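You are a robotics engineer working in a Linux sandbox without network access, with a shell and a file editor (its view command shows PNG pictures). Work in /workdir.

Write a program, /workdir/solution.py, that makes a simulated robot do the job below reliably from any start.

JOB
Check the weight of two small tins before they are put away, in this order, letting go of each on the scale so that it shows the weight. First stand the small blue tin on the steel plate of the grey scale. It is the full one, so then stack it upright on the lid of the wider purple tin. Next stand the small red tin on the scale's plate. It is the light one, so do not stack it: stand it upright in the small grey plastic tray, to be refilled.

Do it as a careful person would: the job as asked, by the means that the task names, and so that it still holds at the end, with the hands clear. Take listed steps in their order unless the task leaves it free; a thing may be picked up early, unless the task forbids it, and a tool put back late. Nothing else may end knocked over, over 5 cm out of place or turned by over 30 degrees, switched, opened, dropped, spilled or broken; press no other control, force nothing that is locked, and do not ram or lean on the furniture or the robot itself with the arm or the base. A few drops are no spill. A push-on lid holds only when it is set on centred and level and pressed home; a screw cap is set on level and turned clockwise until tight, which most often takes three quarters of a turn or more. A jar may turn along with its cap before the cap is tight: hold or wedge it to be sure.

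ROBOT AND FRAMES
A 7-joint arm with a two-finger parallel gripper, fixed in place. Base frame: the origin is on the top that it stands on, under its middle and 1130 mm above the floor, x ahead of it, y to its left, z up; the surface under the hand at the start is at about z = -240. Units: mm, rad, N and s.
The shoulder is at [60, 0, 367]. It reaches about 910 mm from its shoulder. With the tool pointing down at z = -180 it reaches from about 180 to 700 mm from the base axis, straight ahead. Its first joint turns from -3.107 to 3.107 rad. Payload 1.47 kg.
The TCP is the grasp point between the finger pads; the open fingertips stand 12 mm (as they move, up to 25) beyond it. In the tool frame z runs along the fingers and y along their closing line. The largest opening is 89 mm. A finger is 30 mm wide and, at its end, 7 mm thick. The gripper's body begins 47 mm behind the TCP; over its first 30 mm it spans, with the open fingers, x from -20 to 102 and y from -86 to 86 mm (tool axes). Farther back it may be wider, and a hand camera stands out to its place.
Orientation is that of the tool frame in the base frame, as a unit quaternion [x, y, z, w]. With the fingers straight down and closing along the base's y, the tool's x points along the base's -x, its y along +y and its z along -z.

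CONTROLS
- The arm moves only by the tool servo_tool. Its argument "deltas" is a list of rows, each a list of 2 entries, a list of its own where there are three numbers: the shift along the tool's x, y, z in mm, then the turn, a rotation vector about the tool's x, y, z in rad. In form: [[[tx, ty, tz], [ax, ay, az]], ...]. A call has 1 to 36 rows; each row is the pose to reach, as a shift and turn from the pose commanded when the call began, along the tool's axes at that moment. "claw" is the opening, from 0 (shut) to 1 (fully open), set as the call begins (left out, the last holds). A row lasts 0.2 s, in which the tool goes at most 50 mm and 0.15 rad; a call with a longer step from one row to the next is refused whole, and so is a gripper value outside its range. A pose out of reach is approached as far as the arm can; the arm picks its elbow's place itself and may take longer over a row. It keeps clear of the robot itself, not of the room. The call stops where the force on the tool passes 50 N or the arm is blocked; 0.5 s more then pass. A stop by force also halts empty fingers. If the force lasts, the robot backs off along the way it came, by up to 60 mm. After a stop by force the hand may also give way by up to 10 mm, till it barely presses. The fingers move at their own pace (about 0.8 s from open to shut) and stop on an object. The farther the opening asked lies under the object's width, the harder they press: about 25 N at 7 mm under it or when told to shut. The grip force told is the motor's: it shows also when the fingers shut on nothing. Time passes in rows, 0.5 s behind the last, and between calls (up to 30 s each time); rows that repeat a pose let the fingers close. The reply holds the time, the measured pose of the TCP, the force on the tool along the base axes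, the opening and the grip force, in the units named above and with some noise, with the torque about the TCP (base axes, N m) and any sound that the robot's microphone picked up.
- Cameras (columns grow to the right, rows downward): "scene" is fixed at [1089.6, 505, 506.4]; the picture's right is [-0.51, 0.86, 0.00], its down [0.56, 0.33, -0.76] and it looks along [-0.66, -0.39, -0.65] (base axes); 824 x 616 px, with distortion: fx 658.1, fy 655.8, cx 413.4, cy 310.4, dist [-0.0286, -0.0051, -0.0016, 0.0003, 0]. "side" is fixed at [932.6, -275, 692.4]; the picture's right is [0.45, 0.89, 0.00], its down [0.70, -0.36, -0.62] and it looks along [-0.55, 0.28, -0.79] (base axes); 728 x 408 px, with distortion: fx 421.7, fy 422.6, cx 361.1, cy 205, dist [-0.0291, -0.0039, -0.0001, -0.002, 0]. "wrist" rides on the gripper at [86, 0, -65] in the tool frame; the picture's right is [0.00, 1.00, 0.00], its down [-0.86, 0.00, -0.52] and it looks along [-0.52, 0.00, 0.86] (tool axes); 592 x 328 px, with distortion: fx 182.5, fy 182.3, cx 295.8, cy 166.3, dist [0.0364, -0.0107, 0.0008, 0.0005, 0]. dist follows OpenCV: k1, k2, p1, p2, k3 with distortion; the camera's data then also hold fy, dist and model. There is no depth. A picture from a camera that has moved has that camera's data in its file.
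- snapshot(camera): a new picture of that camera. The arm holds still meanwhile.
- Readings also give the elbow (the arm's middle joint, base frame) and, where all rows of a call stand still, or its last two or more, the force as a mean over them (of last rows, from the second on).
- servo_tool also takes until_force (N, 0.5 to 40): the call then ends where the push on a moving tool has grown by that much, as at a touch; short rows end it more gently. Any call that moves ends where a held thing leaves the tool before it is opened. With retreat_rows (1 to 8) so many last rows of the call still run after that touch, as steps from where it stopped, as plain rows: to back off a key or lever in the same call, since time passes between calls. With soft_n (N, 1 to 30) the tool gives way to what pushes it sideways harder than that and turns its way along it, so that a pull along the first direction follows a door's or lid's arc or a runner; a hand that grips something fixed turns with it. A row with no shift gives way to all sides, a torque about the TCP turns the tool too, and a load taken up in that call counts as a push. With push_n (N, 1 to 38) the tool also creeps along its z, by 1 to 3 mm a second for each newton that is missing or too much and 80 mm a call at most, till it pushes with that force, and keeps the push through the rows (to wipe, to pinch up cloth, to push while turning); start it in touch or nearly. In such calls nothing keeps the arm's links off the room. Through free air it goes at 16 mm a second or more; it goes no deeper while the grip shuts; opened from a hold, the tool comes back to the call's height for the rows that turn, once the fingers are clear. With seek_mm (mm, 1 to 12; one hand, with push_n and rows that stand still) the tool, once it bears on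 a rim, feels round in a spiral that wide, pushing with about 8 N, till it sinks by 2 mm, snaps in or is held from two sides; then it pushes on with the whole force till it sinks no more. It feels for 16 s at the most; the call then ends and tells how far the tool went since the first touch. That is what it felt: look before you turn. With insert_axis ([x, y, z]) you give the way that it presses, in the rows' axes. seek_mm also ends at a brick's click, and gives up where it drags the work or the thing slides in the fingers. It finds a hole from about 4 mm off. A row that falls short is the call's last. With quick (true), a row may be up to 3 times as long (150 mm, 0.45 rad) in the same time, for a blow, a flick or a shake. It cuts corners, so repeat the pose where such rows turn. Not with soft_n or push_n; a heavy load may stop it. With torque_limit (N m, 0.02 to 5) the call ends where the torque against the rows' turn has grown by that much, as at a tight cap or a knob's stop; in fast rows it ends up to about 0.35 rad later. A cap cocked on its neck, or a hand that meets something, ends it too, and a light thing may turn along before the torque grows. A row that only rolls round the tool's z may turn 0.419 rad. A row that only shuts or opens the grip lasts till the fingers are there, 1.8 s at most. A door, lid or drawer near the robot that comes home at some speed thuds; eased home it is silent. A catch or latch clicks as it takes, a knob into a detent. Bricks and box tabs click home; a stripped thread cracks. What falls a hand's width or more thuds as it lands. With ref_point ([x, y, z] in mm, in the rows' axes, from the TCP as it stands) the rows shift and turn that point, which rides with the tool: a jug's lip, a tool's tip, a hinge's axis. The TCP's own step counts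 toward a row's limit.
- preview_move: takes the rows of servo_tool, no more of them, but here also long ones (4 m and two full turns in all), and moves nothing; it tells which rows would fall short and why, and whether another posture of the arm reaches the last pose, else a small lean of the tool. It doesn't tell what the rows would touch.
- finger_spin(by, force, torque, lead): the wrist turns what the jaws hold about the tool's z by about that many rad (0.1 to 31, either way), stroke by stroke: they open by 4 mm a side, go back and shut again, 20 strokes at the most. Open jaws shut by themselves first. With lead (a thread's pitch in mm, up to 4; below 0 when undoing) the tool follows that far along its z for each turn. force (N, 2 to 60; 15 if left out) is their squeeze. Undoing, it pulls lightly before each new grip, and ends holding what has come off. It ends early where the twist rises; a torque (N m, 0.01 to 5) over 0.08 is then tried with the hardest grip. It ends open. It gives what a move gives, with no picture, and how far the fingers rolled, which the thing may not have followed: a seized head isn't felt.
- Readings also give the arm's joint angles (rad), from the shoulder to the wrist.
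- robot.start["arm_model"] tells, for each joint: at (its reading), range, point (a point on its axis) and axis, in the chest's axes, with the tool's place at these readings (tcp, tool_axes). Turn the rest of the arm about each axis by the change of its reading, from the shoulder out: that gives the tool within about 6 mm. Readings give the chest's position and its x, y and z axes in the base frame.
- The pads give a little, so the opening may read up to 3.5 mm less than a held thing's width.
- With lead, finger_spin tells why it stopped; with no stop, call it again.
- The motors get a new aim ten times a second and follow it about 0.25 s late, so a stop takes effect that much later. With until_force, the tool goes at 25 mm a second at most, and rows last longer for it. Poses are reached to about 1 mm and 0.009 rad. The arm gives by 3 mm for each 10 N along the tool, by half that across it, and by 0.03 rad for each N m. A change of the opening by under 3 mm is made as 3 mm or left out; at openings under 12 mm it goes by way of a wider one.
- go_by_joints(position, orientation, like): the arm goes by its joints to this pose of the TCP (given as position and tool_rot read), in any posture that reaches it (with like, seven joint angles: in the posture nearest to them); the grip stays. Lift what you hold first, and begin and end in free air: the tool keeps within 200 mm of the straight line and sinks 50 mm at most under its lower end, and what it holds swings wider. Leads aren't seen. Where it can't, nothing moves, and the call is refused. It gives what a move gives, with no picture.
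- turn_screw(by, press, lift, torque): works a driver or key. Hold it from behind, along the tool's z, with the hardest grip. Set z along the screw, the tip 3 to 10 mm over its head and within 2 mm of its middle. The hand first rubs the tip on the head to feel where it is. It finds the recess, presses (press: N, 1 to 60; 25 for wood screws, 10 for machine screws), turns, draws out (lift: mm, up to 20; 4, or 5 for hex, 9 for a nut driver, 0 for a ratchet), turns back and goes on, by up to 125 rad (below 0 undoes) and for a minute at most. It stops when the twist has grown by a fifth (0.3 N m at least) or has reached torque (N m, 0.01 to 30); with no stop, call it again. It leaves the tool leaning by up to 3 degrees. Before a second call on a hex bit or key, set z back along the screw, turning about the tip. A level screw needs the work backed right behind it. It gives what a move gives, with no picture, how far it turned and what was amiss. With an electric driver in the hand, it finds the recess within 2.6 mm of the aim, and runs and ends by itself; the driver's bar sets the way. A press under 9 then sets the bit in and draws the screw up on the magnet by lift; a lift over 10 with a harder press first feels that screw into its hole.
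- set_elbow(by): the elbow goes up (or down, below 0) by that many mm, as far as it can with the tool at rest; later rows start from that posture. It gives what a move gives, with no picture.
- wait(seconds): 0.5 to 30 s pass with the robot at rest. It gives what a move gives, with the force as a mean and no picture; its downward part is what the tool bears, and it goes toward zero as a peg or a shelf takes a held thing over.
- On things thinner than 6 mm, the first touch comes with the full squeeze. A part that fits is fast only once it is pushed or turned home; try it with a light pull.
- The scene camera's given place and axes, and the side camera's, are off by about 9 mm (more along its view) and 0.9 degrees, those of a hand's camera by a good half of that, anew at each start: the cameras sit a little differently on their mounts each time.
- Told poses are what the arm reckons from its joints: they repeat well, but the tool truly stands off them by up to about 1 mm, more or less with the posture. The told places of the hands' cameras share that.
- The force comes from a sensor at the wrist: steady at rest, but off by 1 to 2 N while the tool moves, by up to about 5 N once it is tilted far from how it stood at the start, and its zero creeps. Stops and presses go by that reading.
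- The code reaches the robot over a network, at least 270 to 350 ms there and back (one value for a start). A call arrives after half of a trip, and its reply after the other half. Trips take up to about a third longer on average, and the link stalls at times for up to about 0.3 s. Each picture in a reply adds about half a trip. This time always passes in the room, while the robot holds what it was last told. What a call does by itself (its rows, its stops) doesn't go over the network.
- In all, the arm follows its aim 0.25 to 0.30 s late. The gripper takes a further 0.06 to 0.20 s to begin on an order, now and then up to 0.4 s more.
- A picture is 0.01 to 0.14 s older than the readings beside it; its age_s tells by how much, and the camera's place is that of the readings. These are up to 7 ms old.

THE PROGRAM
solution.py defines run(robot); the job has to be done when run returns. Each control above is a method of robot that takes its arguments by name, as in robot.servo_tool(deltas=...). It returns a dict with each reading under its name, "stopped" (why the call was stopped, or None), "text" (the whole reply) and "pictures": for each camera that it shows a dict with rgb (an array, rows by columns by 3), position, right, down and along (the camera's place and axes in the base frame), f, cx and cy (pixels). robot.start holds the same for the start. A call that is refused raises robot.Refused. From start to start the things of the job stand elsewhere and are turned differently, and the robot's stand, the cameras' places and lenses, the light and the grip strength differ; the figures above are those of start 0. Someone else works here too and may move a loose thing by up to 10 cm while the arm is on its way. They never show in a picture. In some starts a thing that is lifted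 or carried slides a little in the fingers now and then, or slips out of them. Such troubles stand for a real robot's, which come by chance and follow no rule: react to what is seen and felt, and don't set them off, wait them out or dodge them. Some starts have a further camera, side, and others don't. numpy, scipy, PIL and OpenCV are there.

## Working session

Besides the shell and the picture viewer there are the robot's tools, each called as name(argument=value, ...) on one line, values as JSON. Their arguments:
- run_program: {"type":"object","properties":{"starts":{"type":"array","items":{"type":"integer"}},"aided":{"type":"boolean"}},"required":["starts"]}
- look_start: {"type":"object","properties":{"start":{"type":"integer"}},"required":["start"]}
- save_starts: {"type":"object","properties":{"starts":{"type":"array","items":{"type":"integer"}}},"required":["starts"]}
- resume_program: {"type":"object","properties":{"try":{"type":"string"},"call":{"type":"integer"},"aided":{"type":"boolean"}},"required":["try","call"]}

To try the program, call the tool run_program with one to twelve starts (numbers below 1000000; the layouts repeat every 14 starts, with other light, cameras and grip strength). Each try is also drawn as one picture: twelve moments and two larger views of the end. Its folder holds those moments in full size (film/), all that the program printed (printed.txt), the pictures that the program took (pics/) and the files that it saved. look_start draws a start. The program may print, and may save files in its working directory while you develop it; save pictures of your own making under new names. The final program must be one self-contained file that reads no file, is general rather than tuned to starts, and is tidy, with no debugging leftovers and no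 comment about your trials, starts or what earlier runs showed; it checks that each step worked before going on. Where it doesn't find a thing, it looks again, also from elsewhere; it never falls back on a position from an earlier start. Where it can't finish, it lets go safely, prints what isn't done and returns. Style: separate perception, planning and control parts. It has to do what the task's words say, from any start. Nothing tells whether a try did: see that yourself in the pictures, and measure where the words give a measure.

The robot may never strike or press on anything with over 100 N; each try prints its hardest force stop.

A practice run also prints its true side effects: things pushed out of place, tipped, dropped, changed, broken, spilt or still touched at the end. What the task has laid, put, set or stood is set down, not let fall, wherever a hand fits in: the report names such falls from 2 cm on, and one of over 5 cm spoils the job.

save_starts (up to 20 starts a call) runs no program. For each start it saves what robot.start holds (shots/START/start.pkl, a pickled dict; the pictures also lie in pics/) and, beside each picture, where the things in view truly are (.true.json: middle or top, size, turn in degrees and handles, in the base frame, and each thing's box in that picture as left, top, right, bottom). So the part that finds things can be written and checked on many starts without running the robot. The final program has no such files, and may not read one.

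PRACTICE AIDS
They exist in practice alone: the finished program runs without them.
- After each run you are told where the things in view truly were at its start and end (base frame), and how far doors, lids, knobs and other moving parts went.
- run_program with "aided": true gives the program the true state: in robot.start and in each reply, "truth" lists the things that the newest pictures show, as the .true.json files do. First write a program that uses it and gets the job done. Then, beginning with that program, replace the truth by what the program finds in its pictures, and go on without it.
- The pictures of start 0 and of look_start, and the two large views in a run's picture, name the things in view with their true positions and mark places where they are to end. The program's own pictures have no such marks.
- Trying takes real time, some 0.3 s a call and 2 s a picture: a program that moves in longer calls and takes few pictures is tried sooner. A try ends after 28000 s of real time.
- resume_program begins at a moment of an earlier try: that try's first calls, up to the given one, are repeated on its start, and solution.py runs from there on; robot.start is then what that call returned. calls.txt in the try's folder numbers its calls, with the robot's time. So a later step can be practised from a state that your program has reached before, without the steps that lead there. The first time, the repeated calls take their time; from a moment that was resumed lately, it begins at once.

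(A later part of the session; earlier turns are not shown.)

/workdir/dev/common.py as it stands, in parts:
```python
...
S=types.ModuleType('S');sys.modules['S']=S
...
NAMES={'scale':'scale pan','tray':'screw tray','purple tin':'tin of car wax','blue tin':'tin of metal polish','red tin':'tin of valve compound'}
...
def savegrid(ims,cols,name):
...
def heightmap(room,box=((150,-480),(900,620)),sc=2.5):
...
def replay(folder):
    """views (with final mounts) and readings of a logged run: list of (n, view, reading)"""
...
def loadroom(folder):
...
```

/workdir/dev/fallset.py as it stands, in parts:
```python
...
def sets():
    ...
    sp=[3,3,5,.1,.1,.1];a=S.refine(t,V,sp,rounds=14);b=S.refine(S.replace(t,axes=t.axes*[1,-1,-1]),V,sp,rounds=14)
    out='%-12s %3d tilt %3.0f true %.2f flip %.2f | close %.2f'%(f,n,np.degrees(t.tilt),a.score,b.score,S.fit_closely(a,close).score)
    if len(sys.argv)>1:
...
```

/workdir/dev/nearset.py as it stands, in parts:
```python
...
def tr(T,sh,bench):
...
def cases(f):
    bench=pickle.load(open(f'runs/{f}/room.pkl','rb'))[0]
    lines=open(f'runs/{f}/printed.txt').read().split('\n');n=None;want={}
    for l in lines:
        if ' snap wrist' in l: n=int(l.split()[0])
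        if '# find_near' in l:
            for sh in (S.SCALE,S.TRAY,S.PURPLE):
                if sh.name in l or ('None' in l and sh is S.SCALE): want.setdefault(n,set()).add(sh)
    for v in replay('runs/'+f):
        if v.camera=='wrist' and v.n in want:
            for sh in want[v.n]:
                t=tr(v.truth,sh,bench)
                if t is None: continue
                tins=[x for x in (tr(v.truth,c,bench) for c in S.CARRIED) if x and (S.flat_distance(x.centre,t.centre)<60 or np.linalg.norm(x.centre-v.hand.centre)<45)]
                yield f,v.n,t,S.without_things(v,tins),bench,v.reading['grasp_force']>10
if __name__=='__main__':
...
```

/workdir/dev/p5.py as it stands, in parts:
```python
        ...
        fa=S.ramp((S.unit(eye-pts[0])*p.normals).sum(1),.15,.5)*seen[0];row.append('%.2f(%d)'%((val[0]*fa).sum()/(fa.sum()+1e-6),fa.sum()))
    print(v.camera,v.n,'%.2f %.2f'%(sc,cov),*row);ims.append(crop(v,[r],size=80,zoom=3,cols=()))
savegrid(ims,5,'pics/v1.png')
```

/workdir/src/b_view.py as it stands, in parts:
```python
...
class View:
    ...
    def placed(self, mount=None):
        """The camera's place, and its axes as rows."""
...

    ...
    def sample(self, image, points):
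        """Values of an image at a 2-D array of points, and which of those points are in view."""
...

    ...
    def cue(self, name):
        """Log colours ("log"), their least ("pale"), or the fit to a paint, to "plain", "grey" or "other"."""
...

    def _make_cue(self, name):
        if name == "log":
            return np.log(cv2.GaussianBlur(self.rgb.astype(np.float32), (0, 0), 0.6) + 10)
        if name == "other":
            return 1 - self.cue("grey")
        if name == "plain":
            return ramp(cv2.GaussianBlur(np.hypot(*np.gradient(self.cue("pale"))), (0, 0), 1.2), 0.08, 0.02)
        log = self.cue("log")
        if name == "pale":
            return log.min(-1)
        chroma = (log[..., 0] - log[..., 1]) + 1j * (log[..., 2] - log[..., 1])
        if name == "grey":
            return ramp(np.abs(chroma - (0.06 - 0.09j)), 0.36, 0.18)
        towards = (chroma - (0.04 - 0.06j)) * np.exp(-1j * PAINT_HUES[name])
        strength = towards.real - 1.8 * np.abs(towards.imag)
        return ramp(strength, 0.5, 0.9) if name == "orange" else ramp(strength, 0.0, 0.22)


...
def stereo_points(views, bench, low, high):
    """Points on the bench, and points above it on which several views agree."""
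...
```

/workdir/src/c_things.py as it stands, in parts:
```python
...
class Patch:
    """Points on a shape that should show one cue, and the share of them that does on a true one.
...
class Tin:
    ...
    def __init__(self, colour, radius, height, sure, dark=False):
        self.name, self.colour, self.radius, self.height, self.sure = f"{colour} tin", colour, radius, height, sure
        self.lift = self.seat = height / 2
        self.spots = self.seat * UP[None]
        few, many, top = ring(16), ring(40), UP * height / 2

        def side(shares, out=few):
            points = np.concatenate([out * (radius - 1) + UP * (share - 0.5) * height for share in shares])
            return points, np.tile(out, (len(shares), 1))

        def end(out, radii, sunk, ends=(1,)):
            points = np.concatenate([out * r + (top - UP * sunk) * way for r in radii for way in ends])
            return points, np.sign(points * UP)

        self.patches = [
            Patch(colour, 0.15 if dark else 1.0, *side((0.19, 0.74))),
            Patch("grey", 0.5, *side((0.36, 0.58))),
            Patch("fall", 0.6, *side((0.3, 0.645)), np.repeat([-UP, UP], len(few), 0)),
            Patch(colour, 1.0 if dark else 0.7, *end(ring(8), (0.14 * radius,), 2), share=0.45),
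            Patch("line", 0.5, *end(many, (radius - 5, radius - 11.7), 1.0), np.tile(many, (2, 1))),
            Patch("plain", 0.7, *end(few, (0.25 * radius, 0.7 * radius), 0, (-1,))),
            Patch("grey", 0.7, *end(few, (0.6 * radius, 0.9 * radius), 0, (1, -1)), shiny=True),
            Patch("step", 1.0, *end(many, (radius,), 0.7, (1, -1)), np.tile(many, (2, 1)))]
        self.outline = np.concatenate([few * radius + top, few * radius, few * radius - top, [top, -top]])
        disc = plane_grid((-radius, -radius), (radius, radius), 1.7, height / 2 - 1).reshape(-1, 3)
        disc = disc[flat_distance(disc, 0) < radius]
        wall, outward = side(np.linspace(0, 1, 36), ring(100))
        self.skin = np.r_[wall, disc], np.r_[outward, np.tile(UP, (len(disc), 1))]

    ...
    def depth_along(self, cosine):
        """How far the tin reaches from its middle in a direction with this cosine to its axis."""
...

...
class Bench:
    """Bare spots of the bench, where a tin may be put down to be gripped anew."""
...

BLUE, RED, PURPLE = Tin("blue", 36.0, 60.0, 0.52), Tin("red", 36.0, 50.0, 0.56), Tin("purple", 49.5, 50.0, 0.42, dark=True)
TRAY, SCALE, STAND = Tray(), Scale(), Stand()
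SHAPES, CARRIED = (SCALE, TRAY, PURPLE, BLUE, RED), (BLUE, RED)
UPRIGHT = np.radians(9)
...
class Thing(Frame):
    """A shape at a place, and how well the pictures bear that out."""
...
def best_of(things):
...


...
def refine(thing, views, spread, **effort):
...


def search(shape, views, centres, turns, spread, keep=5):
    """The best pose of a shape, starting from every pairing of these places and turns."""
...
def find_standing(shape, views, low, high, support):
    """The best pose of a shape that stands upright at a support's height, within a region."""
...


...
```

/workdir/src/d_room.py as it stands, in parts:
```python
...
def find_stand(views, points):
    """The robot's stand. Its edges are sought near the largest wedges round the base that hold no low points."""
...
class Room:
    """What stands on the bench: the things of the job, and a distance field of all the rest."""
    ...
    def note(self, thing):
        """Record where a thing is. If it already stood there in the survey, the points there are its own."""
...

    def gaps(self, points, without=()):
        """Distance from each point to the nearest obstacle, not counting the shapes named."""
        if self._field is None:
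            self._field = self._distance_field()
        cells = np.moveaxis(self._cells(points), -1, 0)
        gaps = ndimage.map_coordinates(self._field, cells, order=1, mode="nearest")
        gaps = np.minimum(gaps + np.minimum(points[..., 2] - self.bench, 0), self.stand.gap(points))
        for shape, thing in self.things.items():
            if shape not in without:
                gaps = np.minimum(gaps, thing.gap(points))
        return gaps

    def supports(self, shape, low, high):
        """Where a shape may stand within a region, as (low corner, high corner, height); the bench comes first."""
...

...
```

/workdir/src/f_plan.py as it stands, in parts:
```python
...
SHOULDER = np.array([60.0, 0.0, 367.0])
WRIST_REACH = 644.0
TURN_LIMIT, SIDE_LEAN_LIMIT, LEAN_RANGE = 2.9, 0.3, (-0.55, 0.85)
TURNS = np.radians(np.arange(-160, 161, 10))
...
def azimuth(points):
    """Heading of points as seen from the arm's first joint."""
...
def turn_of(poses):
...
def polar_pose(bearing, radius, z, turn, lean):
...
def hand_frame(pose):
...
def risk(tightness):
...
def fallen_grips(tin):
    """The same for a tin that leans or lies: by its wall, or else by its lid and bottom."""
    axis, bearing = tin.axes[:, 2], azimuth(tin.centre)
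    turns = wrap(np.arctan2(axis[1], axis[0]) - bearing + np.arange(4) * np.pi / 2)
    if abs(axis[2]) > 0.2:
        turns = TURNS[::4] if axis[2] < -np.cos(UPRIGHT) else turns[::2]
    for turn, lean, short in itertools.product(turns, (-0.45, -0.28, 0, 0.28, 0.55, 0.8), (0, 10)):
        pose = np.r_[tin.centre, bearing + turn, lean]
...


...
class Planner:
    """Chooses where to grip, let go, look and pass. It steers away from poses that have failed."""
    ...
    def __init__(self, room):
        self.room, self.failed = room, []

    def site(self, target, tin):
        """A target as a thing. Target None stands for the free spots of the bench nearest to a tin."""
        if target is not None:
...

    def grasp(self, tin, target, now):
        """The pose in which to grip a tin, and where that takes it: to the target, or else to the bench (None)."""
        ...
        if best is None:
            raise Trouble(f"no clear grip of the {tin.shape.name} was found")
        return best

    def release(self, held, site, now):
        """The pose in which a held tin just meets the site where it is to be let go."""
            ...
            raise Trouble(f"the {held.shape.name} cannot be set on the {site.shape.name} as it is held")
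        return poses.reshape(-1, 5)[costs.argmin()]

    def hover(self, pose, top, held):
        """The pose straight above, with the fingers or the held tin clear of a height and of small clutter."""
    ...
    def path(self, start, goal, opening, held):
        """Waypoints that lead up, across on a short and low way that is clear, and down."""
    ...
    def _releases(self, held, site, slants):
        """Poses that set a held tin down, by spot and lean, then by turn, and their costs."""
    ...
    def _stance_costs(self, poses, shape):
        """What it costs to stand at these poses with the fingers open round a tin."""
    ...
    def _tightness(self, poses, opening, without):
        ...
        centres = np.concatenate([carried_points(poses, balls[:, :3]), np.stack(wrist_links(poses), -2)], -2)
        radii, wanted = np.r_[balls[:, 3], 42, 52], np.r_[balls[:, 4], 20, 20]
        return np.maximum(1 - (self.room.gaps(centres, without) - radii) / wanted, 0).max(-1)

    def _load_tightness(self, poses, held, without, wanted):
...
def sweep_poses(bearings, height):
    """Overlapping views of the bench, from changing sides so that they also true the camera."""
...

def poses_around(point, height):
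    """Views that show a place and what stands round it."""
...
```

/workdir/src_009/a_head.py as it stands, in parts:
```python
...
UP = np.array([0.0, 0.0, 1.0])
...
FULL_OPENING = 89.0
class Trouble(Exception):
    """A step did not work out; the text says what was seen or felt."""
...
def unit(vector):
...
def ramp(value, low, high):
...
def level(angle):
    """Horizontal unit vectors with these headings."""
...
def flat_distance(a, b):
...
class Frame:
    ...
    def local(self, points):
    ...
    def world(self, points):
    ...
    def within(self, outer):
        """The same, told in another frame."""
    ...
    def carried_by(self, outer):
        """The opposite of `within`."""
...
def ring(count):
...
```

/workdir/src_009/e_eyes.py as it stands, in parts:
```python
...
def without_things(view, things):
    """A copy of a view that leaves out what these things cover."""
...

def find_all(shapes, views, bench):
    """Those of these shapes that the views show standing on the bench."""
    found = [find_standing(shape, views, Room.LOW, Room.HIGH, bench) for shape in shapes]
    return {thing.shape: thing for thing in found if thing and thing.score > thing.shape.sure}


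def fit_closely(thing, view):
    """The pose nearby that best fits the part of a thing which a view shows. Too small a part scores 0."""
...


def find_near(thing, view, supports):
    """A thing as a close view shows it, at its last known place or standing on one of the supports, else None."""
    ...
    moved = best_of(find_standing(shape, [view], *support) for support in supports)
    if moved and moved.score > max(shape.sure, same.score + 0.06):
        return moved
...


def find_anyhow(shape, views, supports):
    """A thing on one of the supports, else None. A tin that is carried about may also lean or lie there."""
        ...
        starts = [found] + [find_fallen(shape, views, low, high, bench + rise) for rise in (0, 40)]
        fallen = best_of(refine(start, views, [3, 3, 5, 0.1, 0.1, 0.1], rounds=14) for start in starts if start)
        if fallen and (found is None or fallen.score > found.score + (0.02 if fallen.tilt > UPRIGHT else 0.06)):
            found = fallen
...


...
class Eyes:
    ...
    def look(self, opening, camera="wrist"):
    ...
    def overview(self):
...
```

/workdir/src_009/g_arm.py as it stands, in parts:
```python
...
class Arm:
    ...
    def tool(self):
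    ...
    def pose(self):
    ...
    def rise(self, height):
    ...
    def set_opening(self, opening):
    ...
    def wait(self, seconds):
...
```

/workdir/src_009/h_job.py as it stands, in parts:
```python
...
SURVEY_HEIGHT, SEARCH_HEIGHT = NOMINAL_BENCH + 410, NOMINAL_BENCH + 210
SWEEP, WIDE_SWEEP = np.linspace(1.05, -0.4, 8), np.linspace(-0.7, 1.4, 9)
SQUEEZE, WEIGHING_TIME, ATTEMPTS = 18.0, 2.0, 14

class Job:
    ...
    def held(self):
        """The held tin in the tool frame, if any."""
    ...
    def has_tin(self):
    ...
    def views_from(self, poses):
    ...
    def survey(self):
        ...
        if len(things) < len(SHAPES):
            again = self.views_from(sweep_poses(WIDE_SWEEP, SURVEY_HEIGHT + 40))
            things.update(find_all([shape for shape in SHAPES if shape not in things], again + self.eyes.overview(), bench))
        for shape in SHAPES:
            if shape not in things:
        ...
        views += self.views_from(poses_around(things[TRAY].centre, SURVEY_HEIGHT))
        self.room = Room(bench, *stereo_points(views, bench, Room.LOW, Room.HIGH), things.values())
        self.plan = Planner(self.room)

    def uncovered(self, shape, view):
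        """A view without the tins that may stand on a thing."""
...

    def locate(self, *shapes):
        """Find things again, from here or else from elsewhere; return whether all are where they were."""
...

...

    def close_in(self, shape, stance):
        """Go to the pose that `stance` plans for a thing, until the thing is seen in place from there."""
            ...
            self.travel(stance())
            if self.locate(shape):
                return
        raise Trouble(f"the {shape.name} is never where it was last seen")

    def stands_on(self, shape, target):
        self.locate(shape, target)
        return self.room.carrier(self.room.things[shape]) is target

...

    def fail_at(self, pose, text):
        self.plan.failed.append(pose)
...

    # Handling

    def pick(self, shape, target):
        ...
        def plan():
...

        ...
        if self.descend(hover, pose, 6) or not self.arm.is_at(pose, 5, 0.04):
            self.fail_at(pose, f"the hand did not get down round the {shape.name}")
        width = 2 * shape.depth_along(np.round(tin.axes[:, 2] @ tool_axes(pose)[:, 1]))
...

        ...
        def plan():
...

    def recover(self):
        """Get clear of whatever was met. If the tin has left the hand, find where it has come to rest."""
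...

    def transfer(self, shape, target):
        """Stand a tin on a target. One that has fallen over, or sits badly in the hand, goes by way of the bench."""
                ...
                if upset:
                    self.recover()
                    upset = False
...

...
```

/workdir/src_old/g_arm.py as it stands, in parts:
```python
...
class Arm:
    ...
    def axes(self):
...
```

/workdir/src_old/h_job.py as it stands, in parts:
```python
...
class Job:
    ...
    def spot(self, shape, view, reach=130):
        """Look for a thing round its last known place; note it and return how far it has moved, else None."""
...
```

View /workdir/pics/v1.png

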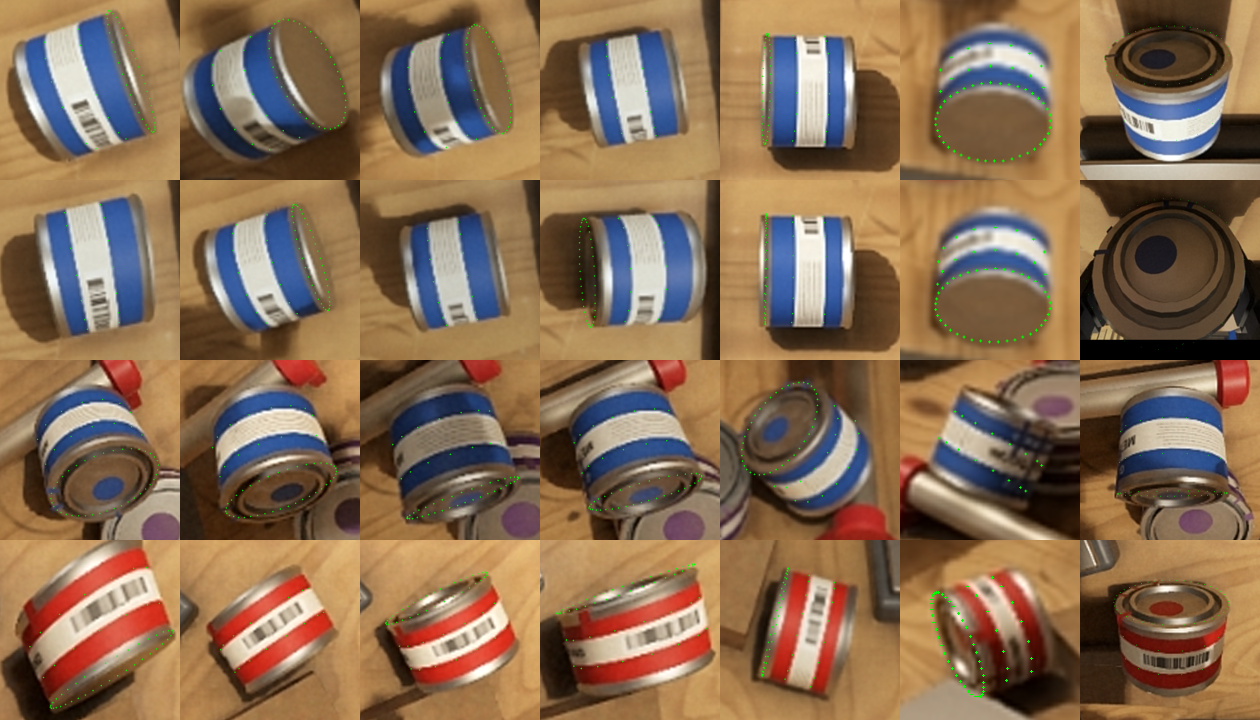

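```bash
cd /workdir && cat > dev/f3.py <<'E'
from fallset import *
rows=[]
for f,n,t,V,close,room in sets():
    sp=[3,3,5,.1,.1,.1];a=S.refine(t,V,sp,rounds=14);sh=t.shape
    for v in V+[close]:
        eye=a.local(v.placed()[0]);way=np.sign(eye[2]);cos=(abs(eye[2])-sh.lift)/np.linalg.norm(eye)
        if cos<.2: continue
        pts=np.concatenate([S.ring(24)*sh.radius*k for k in (.1,.25,.4,.55,.68,.78)])+S.UP*way*(sh.lift-1)
        g=cv2.GaussianBlur(np.hypot(*np.gradient(v.cue('pale'))),(0,0),1.)
        val,seen=v.sample(g,a.world(pts)[None]);log,_=v.sample(v.cue('log'),a.world(pts)[None])
        if seen.mean()<.7: continue
        ok=seen[0]>0;L=log[0][ok];P=np.c_[pts[ok,:2],np.ones(ok.sum())];res=L-P@np.linalg.lstsq(P,L,rcond=None)[0]
        ch=np.c_[L[:,0]-L[:,1],L[:,2]-L[:,1]]
        rows.append((way,cos,v.camera[:2],np.median(val[0][ok]),res.std(0).max(),ch.std(0).max()))
for way in (1,-1):
    print('lid' if way>0 else 'bottom');print(' | '.join('%.2f %s g%.3f r%.2f c%.2f'%r[1:] for r in sorted(rows) if r[0]==way and (way<0 or r[1]<.62 or r[3]<.04 or r[5]<.1)))
E
python dev/f3.py
```

```text
lid
0.21 si g0.153 r0.22 c0.16 | 0.22 wr g0.084 r0.32 c0.17 | 0.26 si g0.259 r0.32 c0.12 | 0.27 wr g0.206 r0.32 c0.19 | 0.28 wr g0.083 r0.29 c0.24 | 0.28 wr g0.089 r0.27 c0.20 | 0.32 wr g0.085 r0.26 c0.24 | 0.35 wr g0.141 r0.41 c0.23 | 0.38 sc g0.129 r0.30 c0.44 | 0.39 wr g0.055 r0.31 c0.21 | 0.41 sc g0.113 r0.26 c0.22 | 0.44 wr g0.110 r0.46 c0.58 | 0.46 wr g0.074 r0.33 c0.34 | 0.46 si g0.100 r0.20 c0.20 | 0.51 sc g0.089 r0.31 c0.30 | 0.52 wr g0.073 r0.33 c0.22 | 0.52 wr g0.082 r0.29 c0.29 | 0.54 si g0.122 r0.24 c0.20 | 0.54 wr g0.072 r0.30 c0.22 | 0.55 si g0.111 r0.21 c0.19 | 0.55 si g0.139 r0.21 c0.30 | 0.59 wr g0.065 r0.29 c0.25 | 0.61 sc g0.165 r0.36 c0.15 | 0.63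 wr g0.027 r0.41 c0.23 | 0.84 sc g0.059 r0.19 c0.05 | 0.84 sc g0.042 r0.15 c0.04
bottom
0.21 si g0.171 r0.12 c0.11 | 0.28 wr g0.023 r0.13 c0.08 | 0.29 wr g0.022 r0.11 c0.09 | 0.29 wr g0.013 r0.08 c0.02 | 0.35 wr g0.014 r0.02 c0.02 | 0.40 si g0.031 r0.13 c0.06 | 0.43 wr g0.012 r0.18 c0.09 | 0.51 si g0.010 r0.01 c0.01 | 0.52 sc g0.009 r0.08 c0.04 | 0.58 wr g0.017 r0.03 c0.03 | 0.58 wr g0.011 r0.01 c0.01 | 0.62 wr g0.011 r0.02 c0.02 | 0.65 si g0.012 r0.06 c0.04 | 0.65 sc g0.015 r0.02 c0.02 | 0.69 si g0.015 r0.08 c0.05 | 0.72 wr g0.019 r0.03 c0.01 | 0.73 wr g0.013 r0.02 c0.02 | 0.83 si g0.008 r0.02 c0.01 | 0.87 wr g0.012 r0.15 c0.04 | 0.87 wr g0.036 r0.15 c0.07 | 0.88 wr g0.008 r0.01 c0.01 | 0.89 sc g0.005 r0.01 c0.01 | 0.89 wr g0.005 r0.01 c0.01
```

```bash
cd /workdir && python - <<'E'
def sub(f,a,b,n=1):
    s=open(f).read();assert s.count(a)>=1,(f,a);s=s.replace(a,b) if n==0 else s.replace(a,b,n);open(f,'w').write(s)
sub('src/b_view.py','(0, 0), 1.2), 0.08, 0.02)','(0, 0), 1.0), 0.055, 0.02)')
f='src/c_things.py'
sub(f,'''(0.14 * radius,), 2), share=0.45),''','''(0.14 * radius,), 2), share=0.45, shiny=True),''')
sub(f,'''            Patch("plain", 0.7, *end(few, (0.25 * radius, 0.7 * radius), 0, (-1,))),
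''','''            Patch("plain", 0.7, *self.bottom),
''')
sub(f,'''        self.patches = [
            Patch(colour, 0.15''','''        self.bottom = end(few, radius * np.array([0.25, 0.45, 0.68, 0.78]), 0, (-1,))
        self.patches = [
            Patch(colour, 0.15''')
sub('src/e_eyes.py','''def fit_closely(''','''def ends_checked(tin, views):
    """A fallen tin, turned end for end if its bottom looks ringed or its lid looks plain."""
    other_way, plainer = replace(tin, axes=tin.axes * [1, -1, -1]), 0
    for view, (way, thing) in itertools.product(views, ((1, tin), (-1, other_way))):
        points, normals = tin.shape.bottom
        plain, seen = view.sample(view.cue("plain"), thing.world(points)[None])
        facing = ramp((unit(thing.local(view.placed()[0]) - points) * normals).sum(1), 0.25, 0.5)
        plainer += way * (facing * seen * (plain - 0.55)).mean()
    print('%+.2f'%plainer,end=' ')
    return other_way if plainer < -0.1 else tin


def fit_closely(''')
E
cat > dev/f4.py <<'E'
from fallset import *
for f,n,t,V,close,room in sets():
    sp=[3,3,5,.1,.1,.1];a=S.refine(t,V,sp,rounds=14);b=S.refine(S.replace(t,axes=t.axes*[1,-1,-1]),V,sp,rounds=14)
    print('%-12s %3d'%(f,n),'%.2f %.2f'%(a.score,b.score),end=' | ')
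    for x in (a,b): S.ends_checked(x,V)
    print('| close',end=' ')
    for x in (a,b): y=S.fit_closely(x,close);S.ends_checked(y,[close]);print('(%.2f)'%y.score,end=' ')
    print()
E
python dev/f4.py
```

```text
009_start1    75 0.72 0.70 | +1.54 -1.58 | close +0.05 (0.56) -0.12 (0.52) 
009_start1   148 0.78 0.76 | +0.75 -0.83 | close +0.21 (0.71) -0.19 (0.54) 
009_start2    42 0.77 0.77 | +0.39 -0.39 | close +0.18 (0.72) -0.29 (0.65) 
009_start2    58 0.78 0.78 | +0.23 -0.26 | close -0.04 (0.58) +0.09 (0.64) 
009_start2   109 0.77 0.71 | +1.67 -1.65 | close +0.18 (0.73) -0.14 (0.61) 
009_start3    97 0.68 0.65 | +1.67 -1.56 | close +0.12 (0.70) -0.09 (0.65) 
009_start10   79 0.72 0.72 | +1.13 -0.92 | close +0.00 (0.77) +0.00 (0.74) 
009_start10  101 0.77 0.77 | -0.05 +0.03 | close +0.00 (0.78) +0.00 (0.78) 
009_start10  183 0.78 0.78 | +0.03 -0.05 | close +0.23 (0.68) -0.22 (0.64) 
009_start10  216 0.77 0.77 | +0.08 -0.10 | close +0.00 (0.78) +0.00 (0.78) 
009_start10  241 0.76 0.32 | +1.79 -1.80 | close +0.43 (0.63) -0.44 (0.34) 
009_start12   80 0.80 0.69 | +1.73 -1.80 | close +0.00 (0.78) +0.00 (0.78) 
008_start7   114 0.73 0.67 | +1.36 -1.19 | close +0.40 (0.73) -0.30 (0.57) 
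009_start1    40 0.73 0.64 | +1.55 -1.45 | close +0.26 (0.71) -0.24 (0.62) 
009_start10  148 0.74 0.62 | +2.00 -1.82 | close +0.34 (0.74) -0.31 (0.62) 
008_start6    39 0.67 0.58 | +1.87 -1.83 | close +0.25 (0.63) -0.22 (0.53) 
008_start6   133 0.69 0.62 | +1.63 -1.69 | close +0.31 (0.66) -0.28 (0.58) 
```

```bash
cd /workdir && sed -i "/print('%+.2f'%plainer/d; s/return other_way if plainer < -0.1 else tin/return other_way if plainer < 0 else tin/" src/e_eyes.py && cat > dev/sv.py <<'E'
from nearset import *
import re
for f in sys.argv[1:]:
    b=float(re.search(r'true_cameras \S+ (\S+)',open(f'runs/{f}/printed.txt').read()).group(1))
    V=[v for v in replay('runs/'+f) if v.n<19];T={}
    for v in V: T.update(v.truth)
    out='%-12s'%f
    for sh in (S.PURPLE,S.BLUE,S.RED):
        t=tr(T,sh,b);x=S.find_standing(sh,V,S.Room.LOW,S.Room.HIGH,b)
        y=S.find_standing(sh,[S.without_things(v,[t]) for v in V],S.Room.LOW,S.Room.HIGH,b)
        out+=' | %s %.2f err %.1f false %.2f'%(sh.name[:3],x.score,S.flat_distance(x.centre,t.centre),y.score if y else 0)
    print(out,flush=True)
E
(python dev/sv.py 009_start{1,2,3,4,5,10,12} > /tmp/a.txt &  python dev/sv.py 008_start{0,3,6,7,8,9,11} > /tmp/b.txt; wait); cat /tmp/a.txt /tmp/b.txt; cat dev/near2.py
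```

```text
009_start1   | pur 0.68 err 2.1 false 0.37 | blu 0.74 err 2.1 false 0.40 | red 0.73 err 2.9 false 0.44
009_start2   | pur 0.74 err 0.5 false 0.35 | blu 0.78 err 2.4 false 0.38 | red 0.74 err 2.6 false 0.48
009_start3   | pur 0.70 err 0.6 false 0.41 | blu 0.69 err 0.5 false 0.38 | red 0.72 err 0.7 false 0.50
009_start4   | pur 0.72 err 1.9 false 0.46 | blu 0.77 err 3.1 false 0.42 | red 0.72 err 2.1 false 0.44
009_start5   | pur 0.64 err 1.6 false 0.38 | blu 0.60 err 1.6 false 0.39 | red 0.64 err 4.0 false 0.41
009_start10  | pur 0.70 err 1.0 false 0.38 | blu 0.78 err 0.2 false 0.37 | red 0.72 err 1.1 false 0.52
009_start12  | pur 0.71 err 0.8 false 0.35 | blu 0.74 err 2.1 false 0.39 | red 0.73 err 2.3 false 0.47
008_start0   | pur 0.70 err 0.5 false 0.40 | blu 0.74 err 0.4 false 0.38 | red 0.73 err 0.8 false 0.46
008_start3   | pur 0.70 err 0.4 false 0.41 | blu 0.69 err 0.4 false 0.38 | red 0.72 err 0.6 false 0.49
008_start6   | pur 0.65 err 1.5 false 0.33 | blu 0.69 err 1.4 false 0.42 | red 0.70 err 0.6 false 0.45
008_start7   | pur 0.73 err 0.9 false 0.43 | blu 0.71 err 0.8 false 0.39 | red 0.74 err 0.6 false 0.52
008_start8   | pur 0.71 err 0.6 false 0.39 | blu 0.76 err 3.3 false 0.42 | red 0.73 err 1.1 false 0.45
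008_start9   | pur 0.72 err 1.3 false 0.33 | blu 0.76 err 0.4 false 0.40 | red 0.75 err 0.5 false 0.44
008_start11  | pur 0.68 err 2.0 false 0.31 | blu 0.68 err 3.2 false 0.40 | red 0.68 err 2.3 false 0.45
from nearset import *
for f in sys.argv[1:]:
    room=loadroom('runs/'+f);row=[]
    for f,n,t,v,bench,held in cases(f):
        if f.endswith('3') and n>60: continue
        r=S.find_near(t,v,room.supports(t.shape,t.centre-130,t.centre+130))
        row.append('%s%d '%(t.shape.name[:2],n)+('None' if r is None else '%.2f/%.0f'%(r.score,S.flat_distance(r.centre,t.centre))))
    print(f,' '.join(row))
    print([len(S.plane_grid(l,h,6,z).ravel()) for l,h,z in room.supports(S.BLUE,room.things[S.BLUE].centre-130,room.things[S.BLUE].centre+130)])
```

```bash
cd /workdir && sed -i 's/Tin("blue", 36.0, 60.0, 0.52), Tin("red", 36.0, 50.0, 0.56), Tin("purple", 49.5, 50.0, 0.42, dark=True)/Tin("blue", 36.0, 60.0, 0.51), Tin("red", 36.0, 50.0, 0.56), Tin("purple", 49.5, 50.0, 0.53, dark=True)/' src/c_things.py && cat > dev/near3.py <<'E'
from nearset import *
# every close view: score at the true place and best false one, for every thing near the hand
for f in sys.argv[1:]:
    room=loadroom('runs/'+f);b=room.bench;T={};rows={}
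    lines=open(f'runs/{f}/printed.txt').read().split('\n');ns=set()
    for l in lines:
        if ' snap wrist' in l: n=int(l.split()[0])
        if '# find_near' in l: ns.add(n)
    for v in replay('runs/'+f):
        T.update(v.truth)
        if v.camera!='wrist' or v.n not in ns or (f=='009_start4' and v.n>100) or (f=='008_start3' and v.n>60): continue
        th={sh:tr(T,sh,b) for sh in S.SHAPES};held=[sh for sh in S.CARRIED if v.reading['grasp_force']>10 and np.linalg.norm(th[sh].centre-v.hand.centre)<45]
        if any((T[NAMES[sh.name]].get('tilt') or 0)>5 for sh in S.CARRIED): continue
        for sh in S.SHAPES: room.things[sh]=th[sh]
        v=S.without_things(v,[th[sh] for sh in held])
        for sh in S.SHAPES:
            t=th[sh]
            if sh in held or S.flat_distance(t.centre,v.hand.centre)>170: continue
            u=v if sh in S.CARRIED else S.without_things(v,[th[c] for c in S.CARRIED if c not in held])
            sup=room.supports(sh,t.centre-130,t.centre+130);r=S.find_near(t,u,sup)
            fa=S.best_of(S.find_standing(sh,[S.without_things(u,[t])],*s) for s in sup)
            rows.setdefault(sh.name[:3]+('' if S.flat_distance(t.centre,v.hand.centre)<70 else '~'),[]).append((v.n,r and r.score,r and np.linalg.norm(r.centre-t.centre),fa.score if fa else 0))
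    out=f
    for k,r in sorted(rows.items()):
        ok=[x for x in r if x[1]]
        out+='\n   %-4s n%d '%(k,len(r))+('min %.2f err %.0f '%(min(x[1] for x in ok),max(x[2] for x in ok)) if ok else '')+'false %.2f'%max(x[3] for x in r)+(' miss %s'%[x[0] for x in r if not x[1]] if len(ok)<len(r) else '')
    print(out.replace('\n   ',' |'),flush=True)
E
(python dev/near3.py 009_start{1,2,3,4,10,12} > /tmp/a.txt &  python dev/near3.py 008_start{0,3,6,7,8,9,11} > /tmp/b.txt; wait); cat /tmp/a.txt /tmp/b.txt
```

```text
009_start1 |blu  n6 min 0.57 err 3 false 0.50 |pur  n3 min 0.64 err 3 false 0.24 miss [221] |red  n6 min 0.71 err 2 false 0.55 |red~ n2 min 0.55 err 2 false 0.44 |sca  n6 min 0.83 err 4 false 0.47 |tra  n2 min 0.80 err 1 false 0.42 |tra~ n1 min 0.74 err 2 false 0.12
009_start2 |blu  n5 min 0.70 err 2 false 0.40 |red~ n3 min 0.72 err 3 false 0.31 |sca  n3 min 0.80 err 2 false 0.15
009_start3 |blu  n5 min 0.68 err 1 false 0.31 |red~ n3 min 0.63 err 1 false 0.35 miss [52, 71] |sca  n3 min 0.78 err 1 false 0.07
009_start4 |blu  n7 min 0.75 err 2 false 0.40 miss [98] |pur~ n3 min 0.64 err 2 false 0.29 |red~ n1 min 0.79 err 1 false 0.32 |sca  n3 min 0.79 err 1 false 0.27
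009_start10 |blu  n6 min 0.73 err 2 false 0.49 |blu~ n1 min 0.83 err 3 false 0.24 |pur  n3 min 0.68 err 2 false 0.33 |red  n4 min 0.74 err 2 false 0.46 |red~ n1 min 0.73 err 2 false 0.32 |sca  n6 min 0.79 err 2 false 0.24
009_start12 |blu  n4 min 0.76 err 1 false 0.42 |red~ n2 min 0.75 err 1 false 0.38 |sca  n3 min 0.83 err 1 false 0.19
008_start0 |blu  n5 min 0.72 err 1 false 0.52 |pur  n2 min 0.65 err 1 false 0.21 miss [98] |pur~ n1 min 0.78 err 1 false 0.15 |red  n4 min 0.67 err 1 false 0.46 |red~ n1 min 0.80 err 3 false 0.32 |sca  n4 min 0.78 err 3 false 0.43 |sca~ n2 min 0.84 err 1 false 0.11 |tra  n2 min 0.77 err 1 false 0.47
008_start3 |blu  n2 min 0.69 err 1 false 0.22 |red~ n1 min 0.61 err 1 false 0.31 |sca~ n2 min 0.84 err 1 false 0.06
008_start6 |blu  n10 min 0.63 err 1 false 0.55 |pur  n5 min 0.62 err 2 false 0.27 |pur~ n1 min 0.80 err 2 false 0.23 |red  n5 min 0.65 err 2 false 0.50 |red~ n4 min 0.61 err 0 false 0.34 miss [28, 49, 69] |sca  n4 min 0.74 err 2 false 0.43 |sca~ n2 min 0.84 err 0 false 0.08 |tra  n2 min 0.80 err 2 false 0.27
008_start7 |blu  n7 min 0.71 err 2 false 0.50 |pur  n5 min 0.66 err 1 false 0.35 miss [144] |pur~ n1 min 0.78 err 1 false 0.24 |red  n5 min 0.69 err 2 false 0.55 |sca  n4 min 0.76 err 3 false 0.53 |sca~ n2 min 0.85 err 2 false 0.13 |tra  n1 min 0.82 err 2 false 0.48
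008_start8 |blu  n7 min 0.68 err 4 false 0.51 |pur  n5 min 0.66 err 1 false 0.31 miss [92] |pur~ n2 min 0.78 err 1 false 0.20 |red  n4 min 0.69 err 1 false 0.50 |red~ n1 min 0.73 err 4 false 0.30 |sca  n4 min 0.81 err 1 false 0.54 |sca~ n2 min 0.86 err 1 false 0.00 |tra  n1 min 0.75 err 0 false 0.34 |tra~ n1 min 0.80 err 0 false 0.33
008_start9 |blu  n7 min 0.69 err 1 false 0.53 |pur  n4 min 0.63 err 2 false 0.27 |pur~ n1 min 0.79 err 1 false 0.24 |red  n4 min 0.68 err 4 false 0.52 |red~ n1 false 0.31 miss [28] |sca  n4 min 0.80 err 3 false 0.47 |sca~ n2 min 0.84 err 1 false 0.11 |tra  n2 min 0.77 err 2 false 0.00
008_start11 |blu  n6 min 0.65 err 3 false 0.45 |pur  n2 min 0.61 err 2 false 0.15 miss [98] |pur~ n1 min 0.78 err 3 false 0.13 |red  n4 min 0.73 err 2 false 0.51 |sca  n4 min 0.78 err 3 false 0.25 |sca~ n2 min 0.85 err 2 false 0.14 |tra  n2 min 0.79 err 3 false 0.34
```

```bash
cd /workdir && python - <<'E'
def sub(f,a,b,n=1):
    s=open(f).read();assert s.count(a)>=1,(f,a);s=s.replace(a,b) if n==0 else s.replace(a,b,n);open(f,'w').write(s)
def cut(f,a,b,new):
    s=open(f).read();i=s.index(a);j=s.index(b,i);open(f,'w').write(s[:i]+new+s[j:])
f='src/e_eyes.py'
sub(f,'''def find_all(shapes, views, bench):
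    """Those of these shapes that the views show standing on the bench."""''','''def find_all(shapes, views, bench, strictness=1.0):
    """Those of these shapes that the views show standing on the bench."""''')
sub(f,'thing.score > thing.shape.sure}','thing.score > strictness * thing.shape.sure}')
sub(f,'moved.score > max(shape.sure, same.score + 0.06)','moved.score > max(shape.sure, 0.6, same.score + 0.06)')
sub(f,'''        fallen = best_of(refine(start, views, [3, 3, 5, 0.1, 0.1, 0.1], rounds=14) for start in starts if start)
''','''        fallen = best_of(fit_freely(start, views) for start in starts if start)
''')
sub(f,'''def ends_checked(''','''def fit_freely(tin, views):
    return refine(tin, views, [3, 3, 5, 0.1, 0.1, 0.1], rounds=14)


def ends_checked(''')
f='src/f_plan.py'
sub(f,'LEAN_RANGE = 2.9, 0.3, (-0.55, 0.85)','LEAN_RANGE = 2.9, 0.3, (-0.5, 0.7)')
sub(f,'(-0.45, -0.28, 0, 0.28, 0.55, 0.8)','(-0.5, -0.3, 0, 0.3, 0.5, 0.7)')
sub(f,'self.room, self.failed = room, []','self.room, self.chosen, self.failed = room, None, []\n\n    def note_failure(self):\n        if self.chosen is not None:\n            self.failed.append(self.chosen)')
cut(f,'        """A target as a thing. Target None','    def grasp(','''        """A target as a thing. Target None stands for the nearest spots of the bench that leave room to tip a tin up."""
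        if target is not None:
            return self.room.things[target]
        places, under = self.room.open_places, np.r_[tin.centre[:2], self.room.bench]
        centres = places + tin.shape.radius * UP
        cramped = risk(np.maximum(1 - (self.room.gaps(centres, [tin.shape], False) - tin.shape.radius) / 30, 0))
        for lean in LEAN_RANGE:
            cramped += self._stance_costs(np.c_[centres, azimuth(centres), np.full(len(centres), lean)], tin.shape)
        roomy = places[cramped < cramped.min() + 40]
        return Thing(under, np.eye(3), Bench(roomy[np.argsort(flat_distance(roomy, under))[:16]] - under))

''')
sub(f,'''        return best

    def release(''','''        self.chosen = best[0]
        return best

    def release(''')
sub(f,'''        return poses.reshape(-1, 5)[costs.argmin()]
''','''        self.chosen = poses.reshape(-1, 5)[costs.argmin()]
        return self.chosen
''')
sub(f,'''        radii, wanted = np.r_[balls[:, 3], 42, 52], np.r_[balls[:, 4], 20, 20]
        return np.maximum(1 - (self.room.gaps(centres, without) - radii) / wanted, 0).max(-1)
''','''        gaps = self.room.gaps(centres, without) - np.r_[balls[:, 3], 42, 54]
        gaps[..., -1] -= 25 * ramp(poses[..., 4], 0.2, 0.5)
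        return np.maximum(1 - gaps / np.r_[balls[:, 4], 20, 20], 0).max(-1)
''')
sub(f,"cramped = risk(np.maximum(1 - (self.room.gaps(centres, [tin.shape], False) - tin.shape.radius) / 30, 0))",
"cramped = risk(np.maximum(1 - self.room.gaps(centres[:, None] + (tin.shape.radius + 10) * ring(12), [tin.shape]).min(1) / 25, 0))")
sub(f,'''def poses_around(''','''def poses_at_ends(tin, height):
    """Views of both ends of a fallen tin."""
    eyes = tin.centre + np.outer([150, -150], unit(tin.axes[:, 2] * [1, 1, 0]))
    return [polar_pose(azimuth(eye), np.clip(flat_distance(eye, SHOULDER) - 50, 400, 740), height, 0, 0.4) for eye in eyes]


def poses_around(''')
f='src/h_job.py'
sub(f,'= 18.0, 2.0, 14','= 18.0, 2.0, 20')
sub(f,'''            again = self.views_from(sweep_poses(WIDE_SWEEP, SURVEY_HEIGHT + 40))
            things.update(find_all([shape for shape in SHAPES if shape not in things], again + self.eyes.overview(), bench))
''','''            again = self.views_from(sweep_poses(WIDE_SWEEP, SURVEY_HEIGHT + 40)) + self.eyes.overview()
            things.update(find_all([shape for shape in SHAPES if shape not in things], views + again, bench, 0.88))
''')
sub(f,'''        self.room = Room(bench, *stereo_points(views, bench, Room.LOW, Room.HIGH), things.values())
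''','''        bare, raised = stereo_points(views, bench, Room.LOW, Room.HIGH)
        self.room = Room(bench, bare, raised, find_stand(views, np.r_[bare, raised]), things.values())
''')
cut(f,'    def locate(self','    def close_in(','''    def spot(self, shape, view):
        """A thing at or near its last known place, if a close view shows it."""
        known = self.room.things[shape]
        return find_near(known, self.uncovered(shape, view), self.room.supports(shape, known.centre - 130, known.centre + 130))

    def locate(self, shape):
        """Find a thing again, from here or else from elsewhere; return whether nothing has moved.

        With the hand empty, the things round it are checked as well.
        """
        view, known = self.look(), self.room.things[shape]
        neighbours = [] if self.hold else self.room.neighbours(known, 230)
        moved = [thing for thing in (self.spot(other, view) for other in neighbours) if thing and self.room.is_new(thing)]
        for thing in moved:
            self.room.note(thing)
        found = self.spot(shape, view) or self.search(shape, known.centre)
        in_place = not moved and not self.room.is_new(found)
        self.room.note(found)
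        return in_place

    def search(self, shape, last):
        """Look for a thing round where it last was, then all over the bench."""
        height = SEARCH_HEIGHT - (50 if self.hold else 0)
        for poses, low, high in ((poses_around(last, height), last - 200, last + 200),
                                 (sweep_poses(WIDE_SWEEP, height + 90), Room.LOW, Room.HIGH)):
            views = [self.uncovered(shape, view) for view in self.views_from(poses) + self.eyes.overview()]
            found = find_anyhow(shape, views, self.room.supports(shape, low, high))
            if found and found.tilt > UPRIGHT:
                views += self.views_from(poses_at_ends(found, height))
                found = fit_freely(ends_checked(fit_freely(found, views), views), views)
            if found:
                return found
        raise Trouble(f"the {shape.name} is nowhere to be seen")

''')
sub(f,'''        self.locate(shape, target)
''','''        self.locate(shape)
''')
cut(f,'    def fail_at(','    # Handling','')
sub(f,'self.fail_at(pose, f','raise Trouble(f',0)
cut(f,'    def recover(','    def transfer(','''    def recover(self, shape):
        """Get clear of whatever was met. If the hand is empty, find out how the tin has come to rest."""
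        last = self.arm.tool.centre if self.hold else self.room.things[shape].centre
        if self.hold is None or self.has_tin():
            self.plan.note_failure()
        if not self.has_tin():
            self.hold = None
            self.arm.set_opening(FULL_OPENING)
        if self.arm.pose[2] < SEARCH_HEIGHT:
            self.arm.rise(40 if self.hold else 70)
        if self.hold is None:
            self.arm.wait(2.0)
            self.room.note(self.search(shape, last))

''')
sub(f,'self.recover()','self.recover(shape)')
f='src/d_room.py'
sub(f,'''    def gaps(self''','''    def is_new(self, thing):
        """Whether a thing is somewhere else than recorded."""
        return np.linalg.norm(thing.centre - self.things[thing.shape].centre) > 12

    def neighbours(self, thing, distance):
        return [shape for shape, other in self.things.items()
                if shape is not thing.shape and flat_distance(other.centre, thing.centre) < distance]

    def gaps(self''')
E
cat > dev/u9.py <<'E'
from common import *
# roomy spots, and simulated righting from random fallen poses
def fmt(x): return '%s t%.0f l%.0f' % (x[:2].round(0), np.degrees(S.turn_of(x)), np.degrees(x[4]))
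def axes_of(a):
    a=S.unit(np.array(a,float));x=S.unit(np.cross(a,[.3,.9,.1]));return np.stack([x,np.cross(a,x),a],1)
rng=np.random.default_rng(0);ims=[]
for f in sys.argv[1:]:
    room=loadroom('runs/'+f);P=S.Planner(room);im=heightmap(room,((150,-480),(900,620)),3).copy()
    px=lambda p:(int((620-p[1])/3),int((900-p[0])/3))
    for p in room.open_places: cv2.circle(im,px(p),1,(120,120,120),-1)
    res=[]
    for sh,tg in S.STEPS:
        home=room.things[sh];a,b=home.centre,room.things[tg].centre
        site=P.site(None,home)
        for p in site.world(site.shape.spots): cv2.circle(im,px(p),2,(0,255,0),-1)
        for k in range(8):
            for _ in range(100):
                ax=S.level(rng.uniform(0,6.3)) if k<7 else -S.UP
                c=a+(b-a)*rng.uniform(0,1.1)+rng.normal(size=3)*50;c[2]=room.bench+sh.depth_along(ax[2]);tin=S.Thing(c,axes_of(ax),sh)
                if room.gaps(tin.world(sh.outline)*[1,1,0]+[0,0,room.bench+20],[sh]).min()>6 and S.flat_distance(c,0)<740: break
            now=S.polar_pose(0,550,170,0,.3);steps=[]
            try:
                for n in range(6):
                    room.things[sh]=tin
                    g,stop=P.grasp(tin,tg,now);held=tin.within(S.hand_frame(g));r=P.release(held,P.site(stop,tin),g);steps.append((g,r))
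                    P.path(P.hover(g,tin.foot,held),P.hover(r,P.site(stop,tin).top,held),73,held)
                    if stop: break
                    tin=held.carried_by(S.hand_frame(r));now=r;ax=tin.axes[:,2]
                    ax=S.UP if tin.tilt<.75 else -S.UP if tin.tilt>2.25 else S.unit(ax*[1,1,0])
                    tin=S.Thing(np.r_[tin.centre[:2],room.bench+sh.depth_along(ax[2])],np.eye(3) if ax[2]>0 else axes_of(ax),sh)
                res.append(str(n) if stop else 'L')
            except S.Trouble as e: res.append('X' if not steps else 'Y')
            cv2.putText(im,res[-1],px(c),0,.35,(255,255,0) if res[-1] in '0123' else (255,0,0),1)
        c=b.copy();c[2]+=tg.seat+sh.lift;room.things[sh]=S.Thing(c,np.eye(3),sh);res.append(' ')
    print(f,''.join(res),flush=True);ims.append(im)
savegrid(ims,3,'pics/v1.png')
E
time python dev/u9.py 009_start{1,2,3,4,10,12} 008_start{0,6,7,8,9,11}
```

```text
009_start1 LLLLLLLL XLXLXLLL LLLLLLLL LLLLLLLL 
009_start2 LLLLLLLL LLLLLLLL LLLLLLLL LLLLLLLL 
009_start3 LLLLLLLL LLLXLLLL LLLLLLLL LLLLLLLL 
009_start4 LLLLLLLL LLLLLLLL LLXLLLXL LXXLLLLL 
009_start10 LLXLLLLL LLXLXLLX LLLLLLLL LLLLLLLL 
009_start12 LLLLLLLL XLXLLLXL LLLLLLLL LLLLLLLL 
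Still running in the background as job /tmp/bash_jobs.1000/19e0ba41bbff (pid 4445).
```

View /workdir/pics/v1.png

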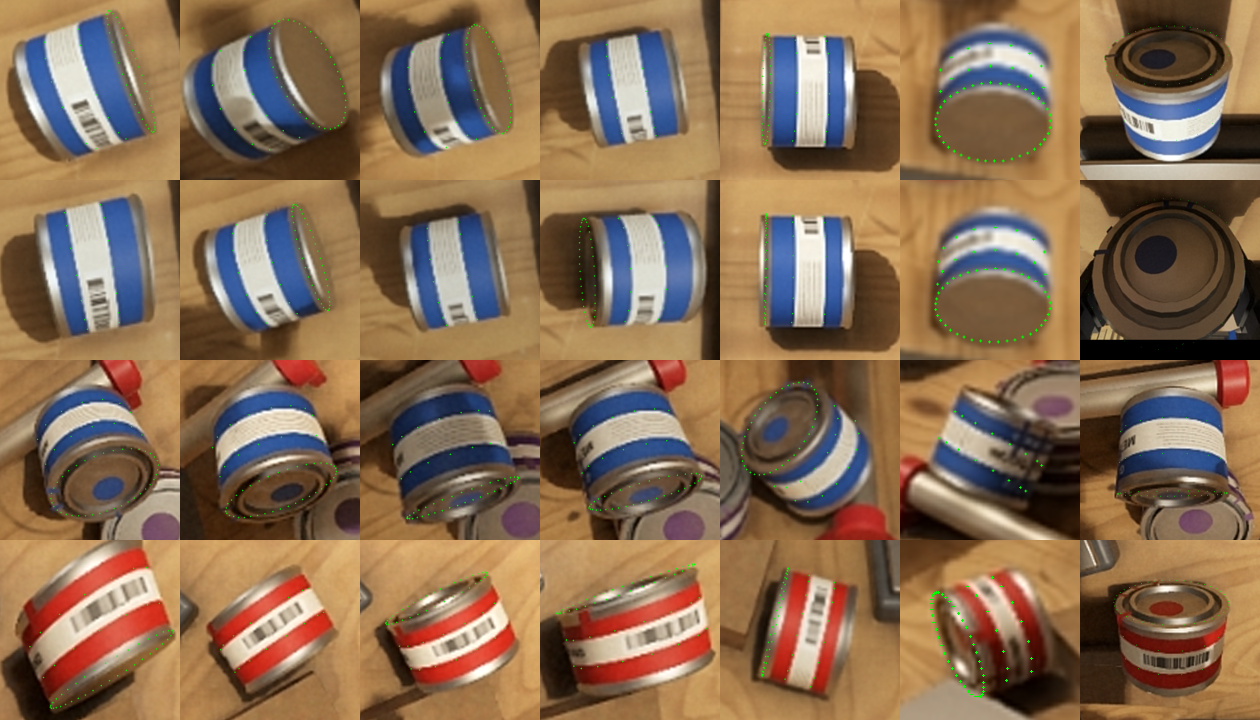

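```bash
cd /workdir && kill -- -$(cat /tmp/bash_jobs.1000/19e0ba41bbff/pid); cat > dev/u10.py <<'E'
from common import *
def fmt(x): return '%s t%.0f l%.0f' % (x[:3].round(0), np.degrees(S.turn_of(x)), np.degrees(x[4]))
room=loadroom('runs/009_start2');P=S.Planner(room);sh=S.BLUE;tin=room.things[sh]
pl=room.open_places;c=pl+36*S.UP
cr=S.risk(np.maximum(1-room.gaps(c[:,None]+46*S.ring(12),[sh]).min(1)/25,0))
a,b=[P._stance_costs(np.c_[c,S.azimuth(c),np.full(len(c),l)],sh) for l in S.LEAN_RANGE]
o=np.argsort(cr+a+b)[:25];print(len(pl));print(np.c_[pl[o,:2],S.flat_distance(pl[o],S.SHOULDER),cr[o],a[o],b[o]].round())
site=P.site(None,tin);p=site.world(site.shape.spots)[0];az=S.azimuth(p);ax=S.level(az)
tin=S.Thing(p+36*S.UP,np.stack([-S.UP,np.cross(ax,-S.UP),ax],1),sh);room.things[sh]=tin
for poses,held,cost in S.fallen_grips(tin):
    if abs(S.turn_of(poses[0]))<.1:
        st=P._stance_costs(poses,sh);ps,cs=P._releases(held,site,(0,));print(fmt(poses[0]),'%.0f %.0f'%(cost,st[0]),'->',fmt(ps.reshape(-1,5)[cs.argmin()]),'%.0f'%cs.min())
E
python dev/u10.py
```

```text
206
[[  440.   290.   478.     0.     0.   226.]
 [  470.   260.   485.     1.     0.   226.]
 [  290.   440.   496.     0.     2.   226.]
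 [  470.   290.   502.     0.     9.   226.]
 [  500.  -100.   451.     0.     0. 10000.]
 [  500.   -70.   446.     0.     0. 10000.]
 [  500.  -130.   459.     3.     0. 10000.]
 [  530.  -100.   481.     6.     0. 10000.]
 [  470.   -70.   416.    24.     0. 10000.]
 [  470.    20.   410.    21.    10. 10000.]
 [  470.  -100.   422.    39.     0. 10000.]
 [  470.  -130.   430.     1.    98. 10000.]
 [  530.  -130.   488.    57.    63. 10000.]
 [  440.   -10.   380.    24.   106. 10000.]
 [  500.   -40.   442.    13.   133. 10000.]
 [  470.   -10.   410.     0.   157. 10000.]
 [  200.   200.   244.   158.     0. 10000.]
 [  170.   230.   255.   158.     0. 10000.]
 [  440.   -40.   382.   129.    40. 10000.]
 [  470.   -40.   412.     0.   208. 10000.]
 [  350.   -40.   293.   213.     0. 10000.]
 [  380.   -70.   328.   213.    12. 10000.]
 [  260.   470.   511.     0. 10000.   226.]
 [  380.   590.   671.     0. 10000.   226.]
 [  290.   470.   523.     0. 10000.   226.]]
[ 473.  292. -198.] t0 l-29 5 9 -> [ 466.  287. -194.] t0 l40 287
[ 477.  295. -189.] t0 l-29 20 9 -> [ 461.  284. -186.] t0 l40 287
[ 471.  291. -200.] t-0 l-17 2 0 -> [ 470.  290. -193.] t0 l0 223
[ 473.  292. -190.] t0 l-17 17 0 -> [ 470.  290. -183.] t0 l0 223
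[ 470.  290. -204.] t0 l0 0 0 -> [ 470.  290. -204.] t0 l0 220
[ 470.  290. -194.] t0 l0 15 0 -> [ 470.  290. -194.] t0 l0 220
[ 469.  289. -200.] t0 l17 2 3 -> [ 470.  290. -193.] t0 l0 223
[ 467.  288. -190.] t0 l17 17 3 -> [ 470.  290. -183.] t0 l0 223
[ 467.  288. -198.] t0 l29 5 226 -> [ 470.  290. -187.] t0 l0 377
[ 463.  285. -189.] t0 l29 20 226 -> [ 470.  290. -177.] t0 l0 377
[ 466.  287. -198.] t0 l40 10 226 -> [ 470.  290. -185.] t0 l0 384
[ 461.  283. -190.] t0 l40 25 226 -> [ 470.  290. -175.] t0 l0 384
```

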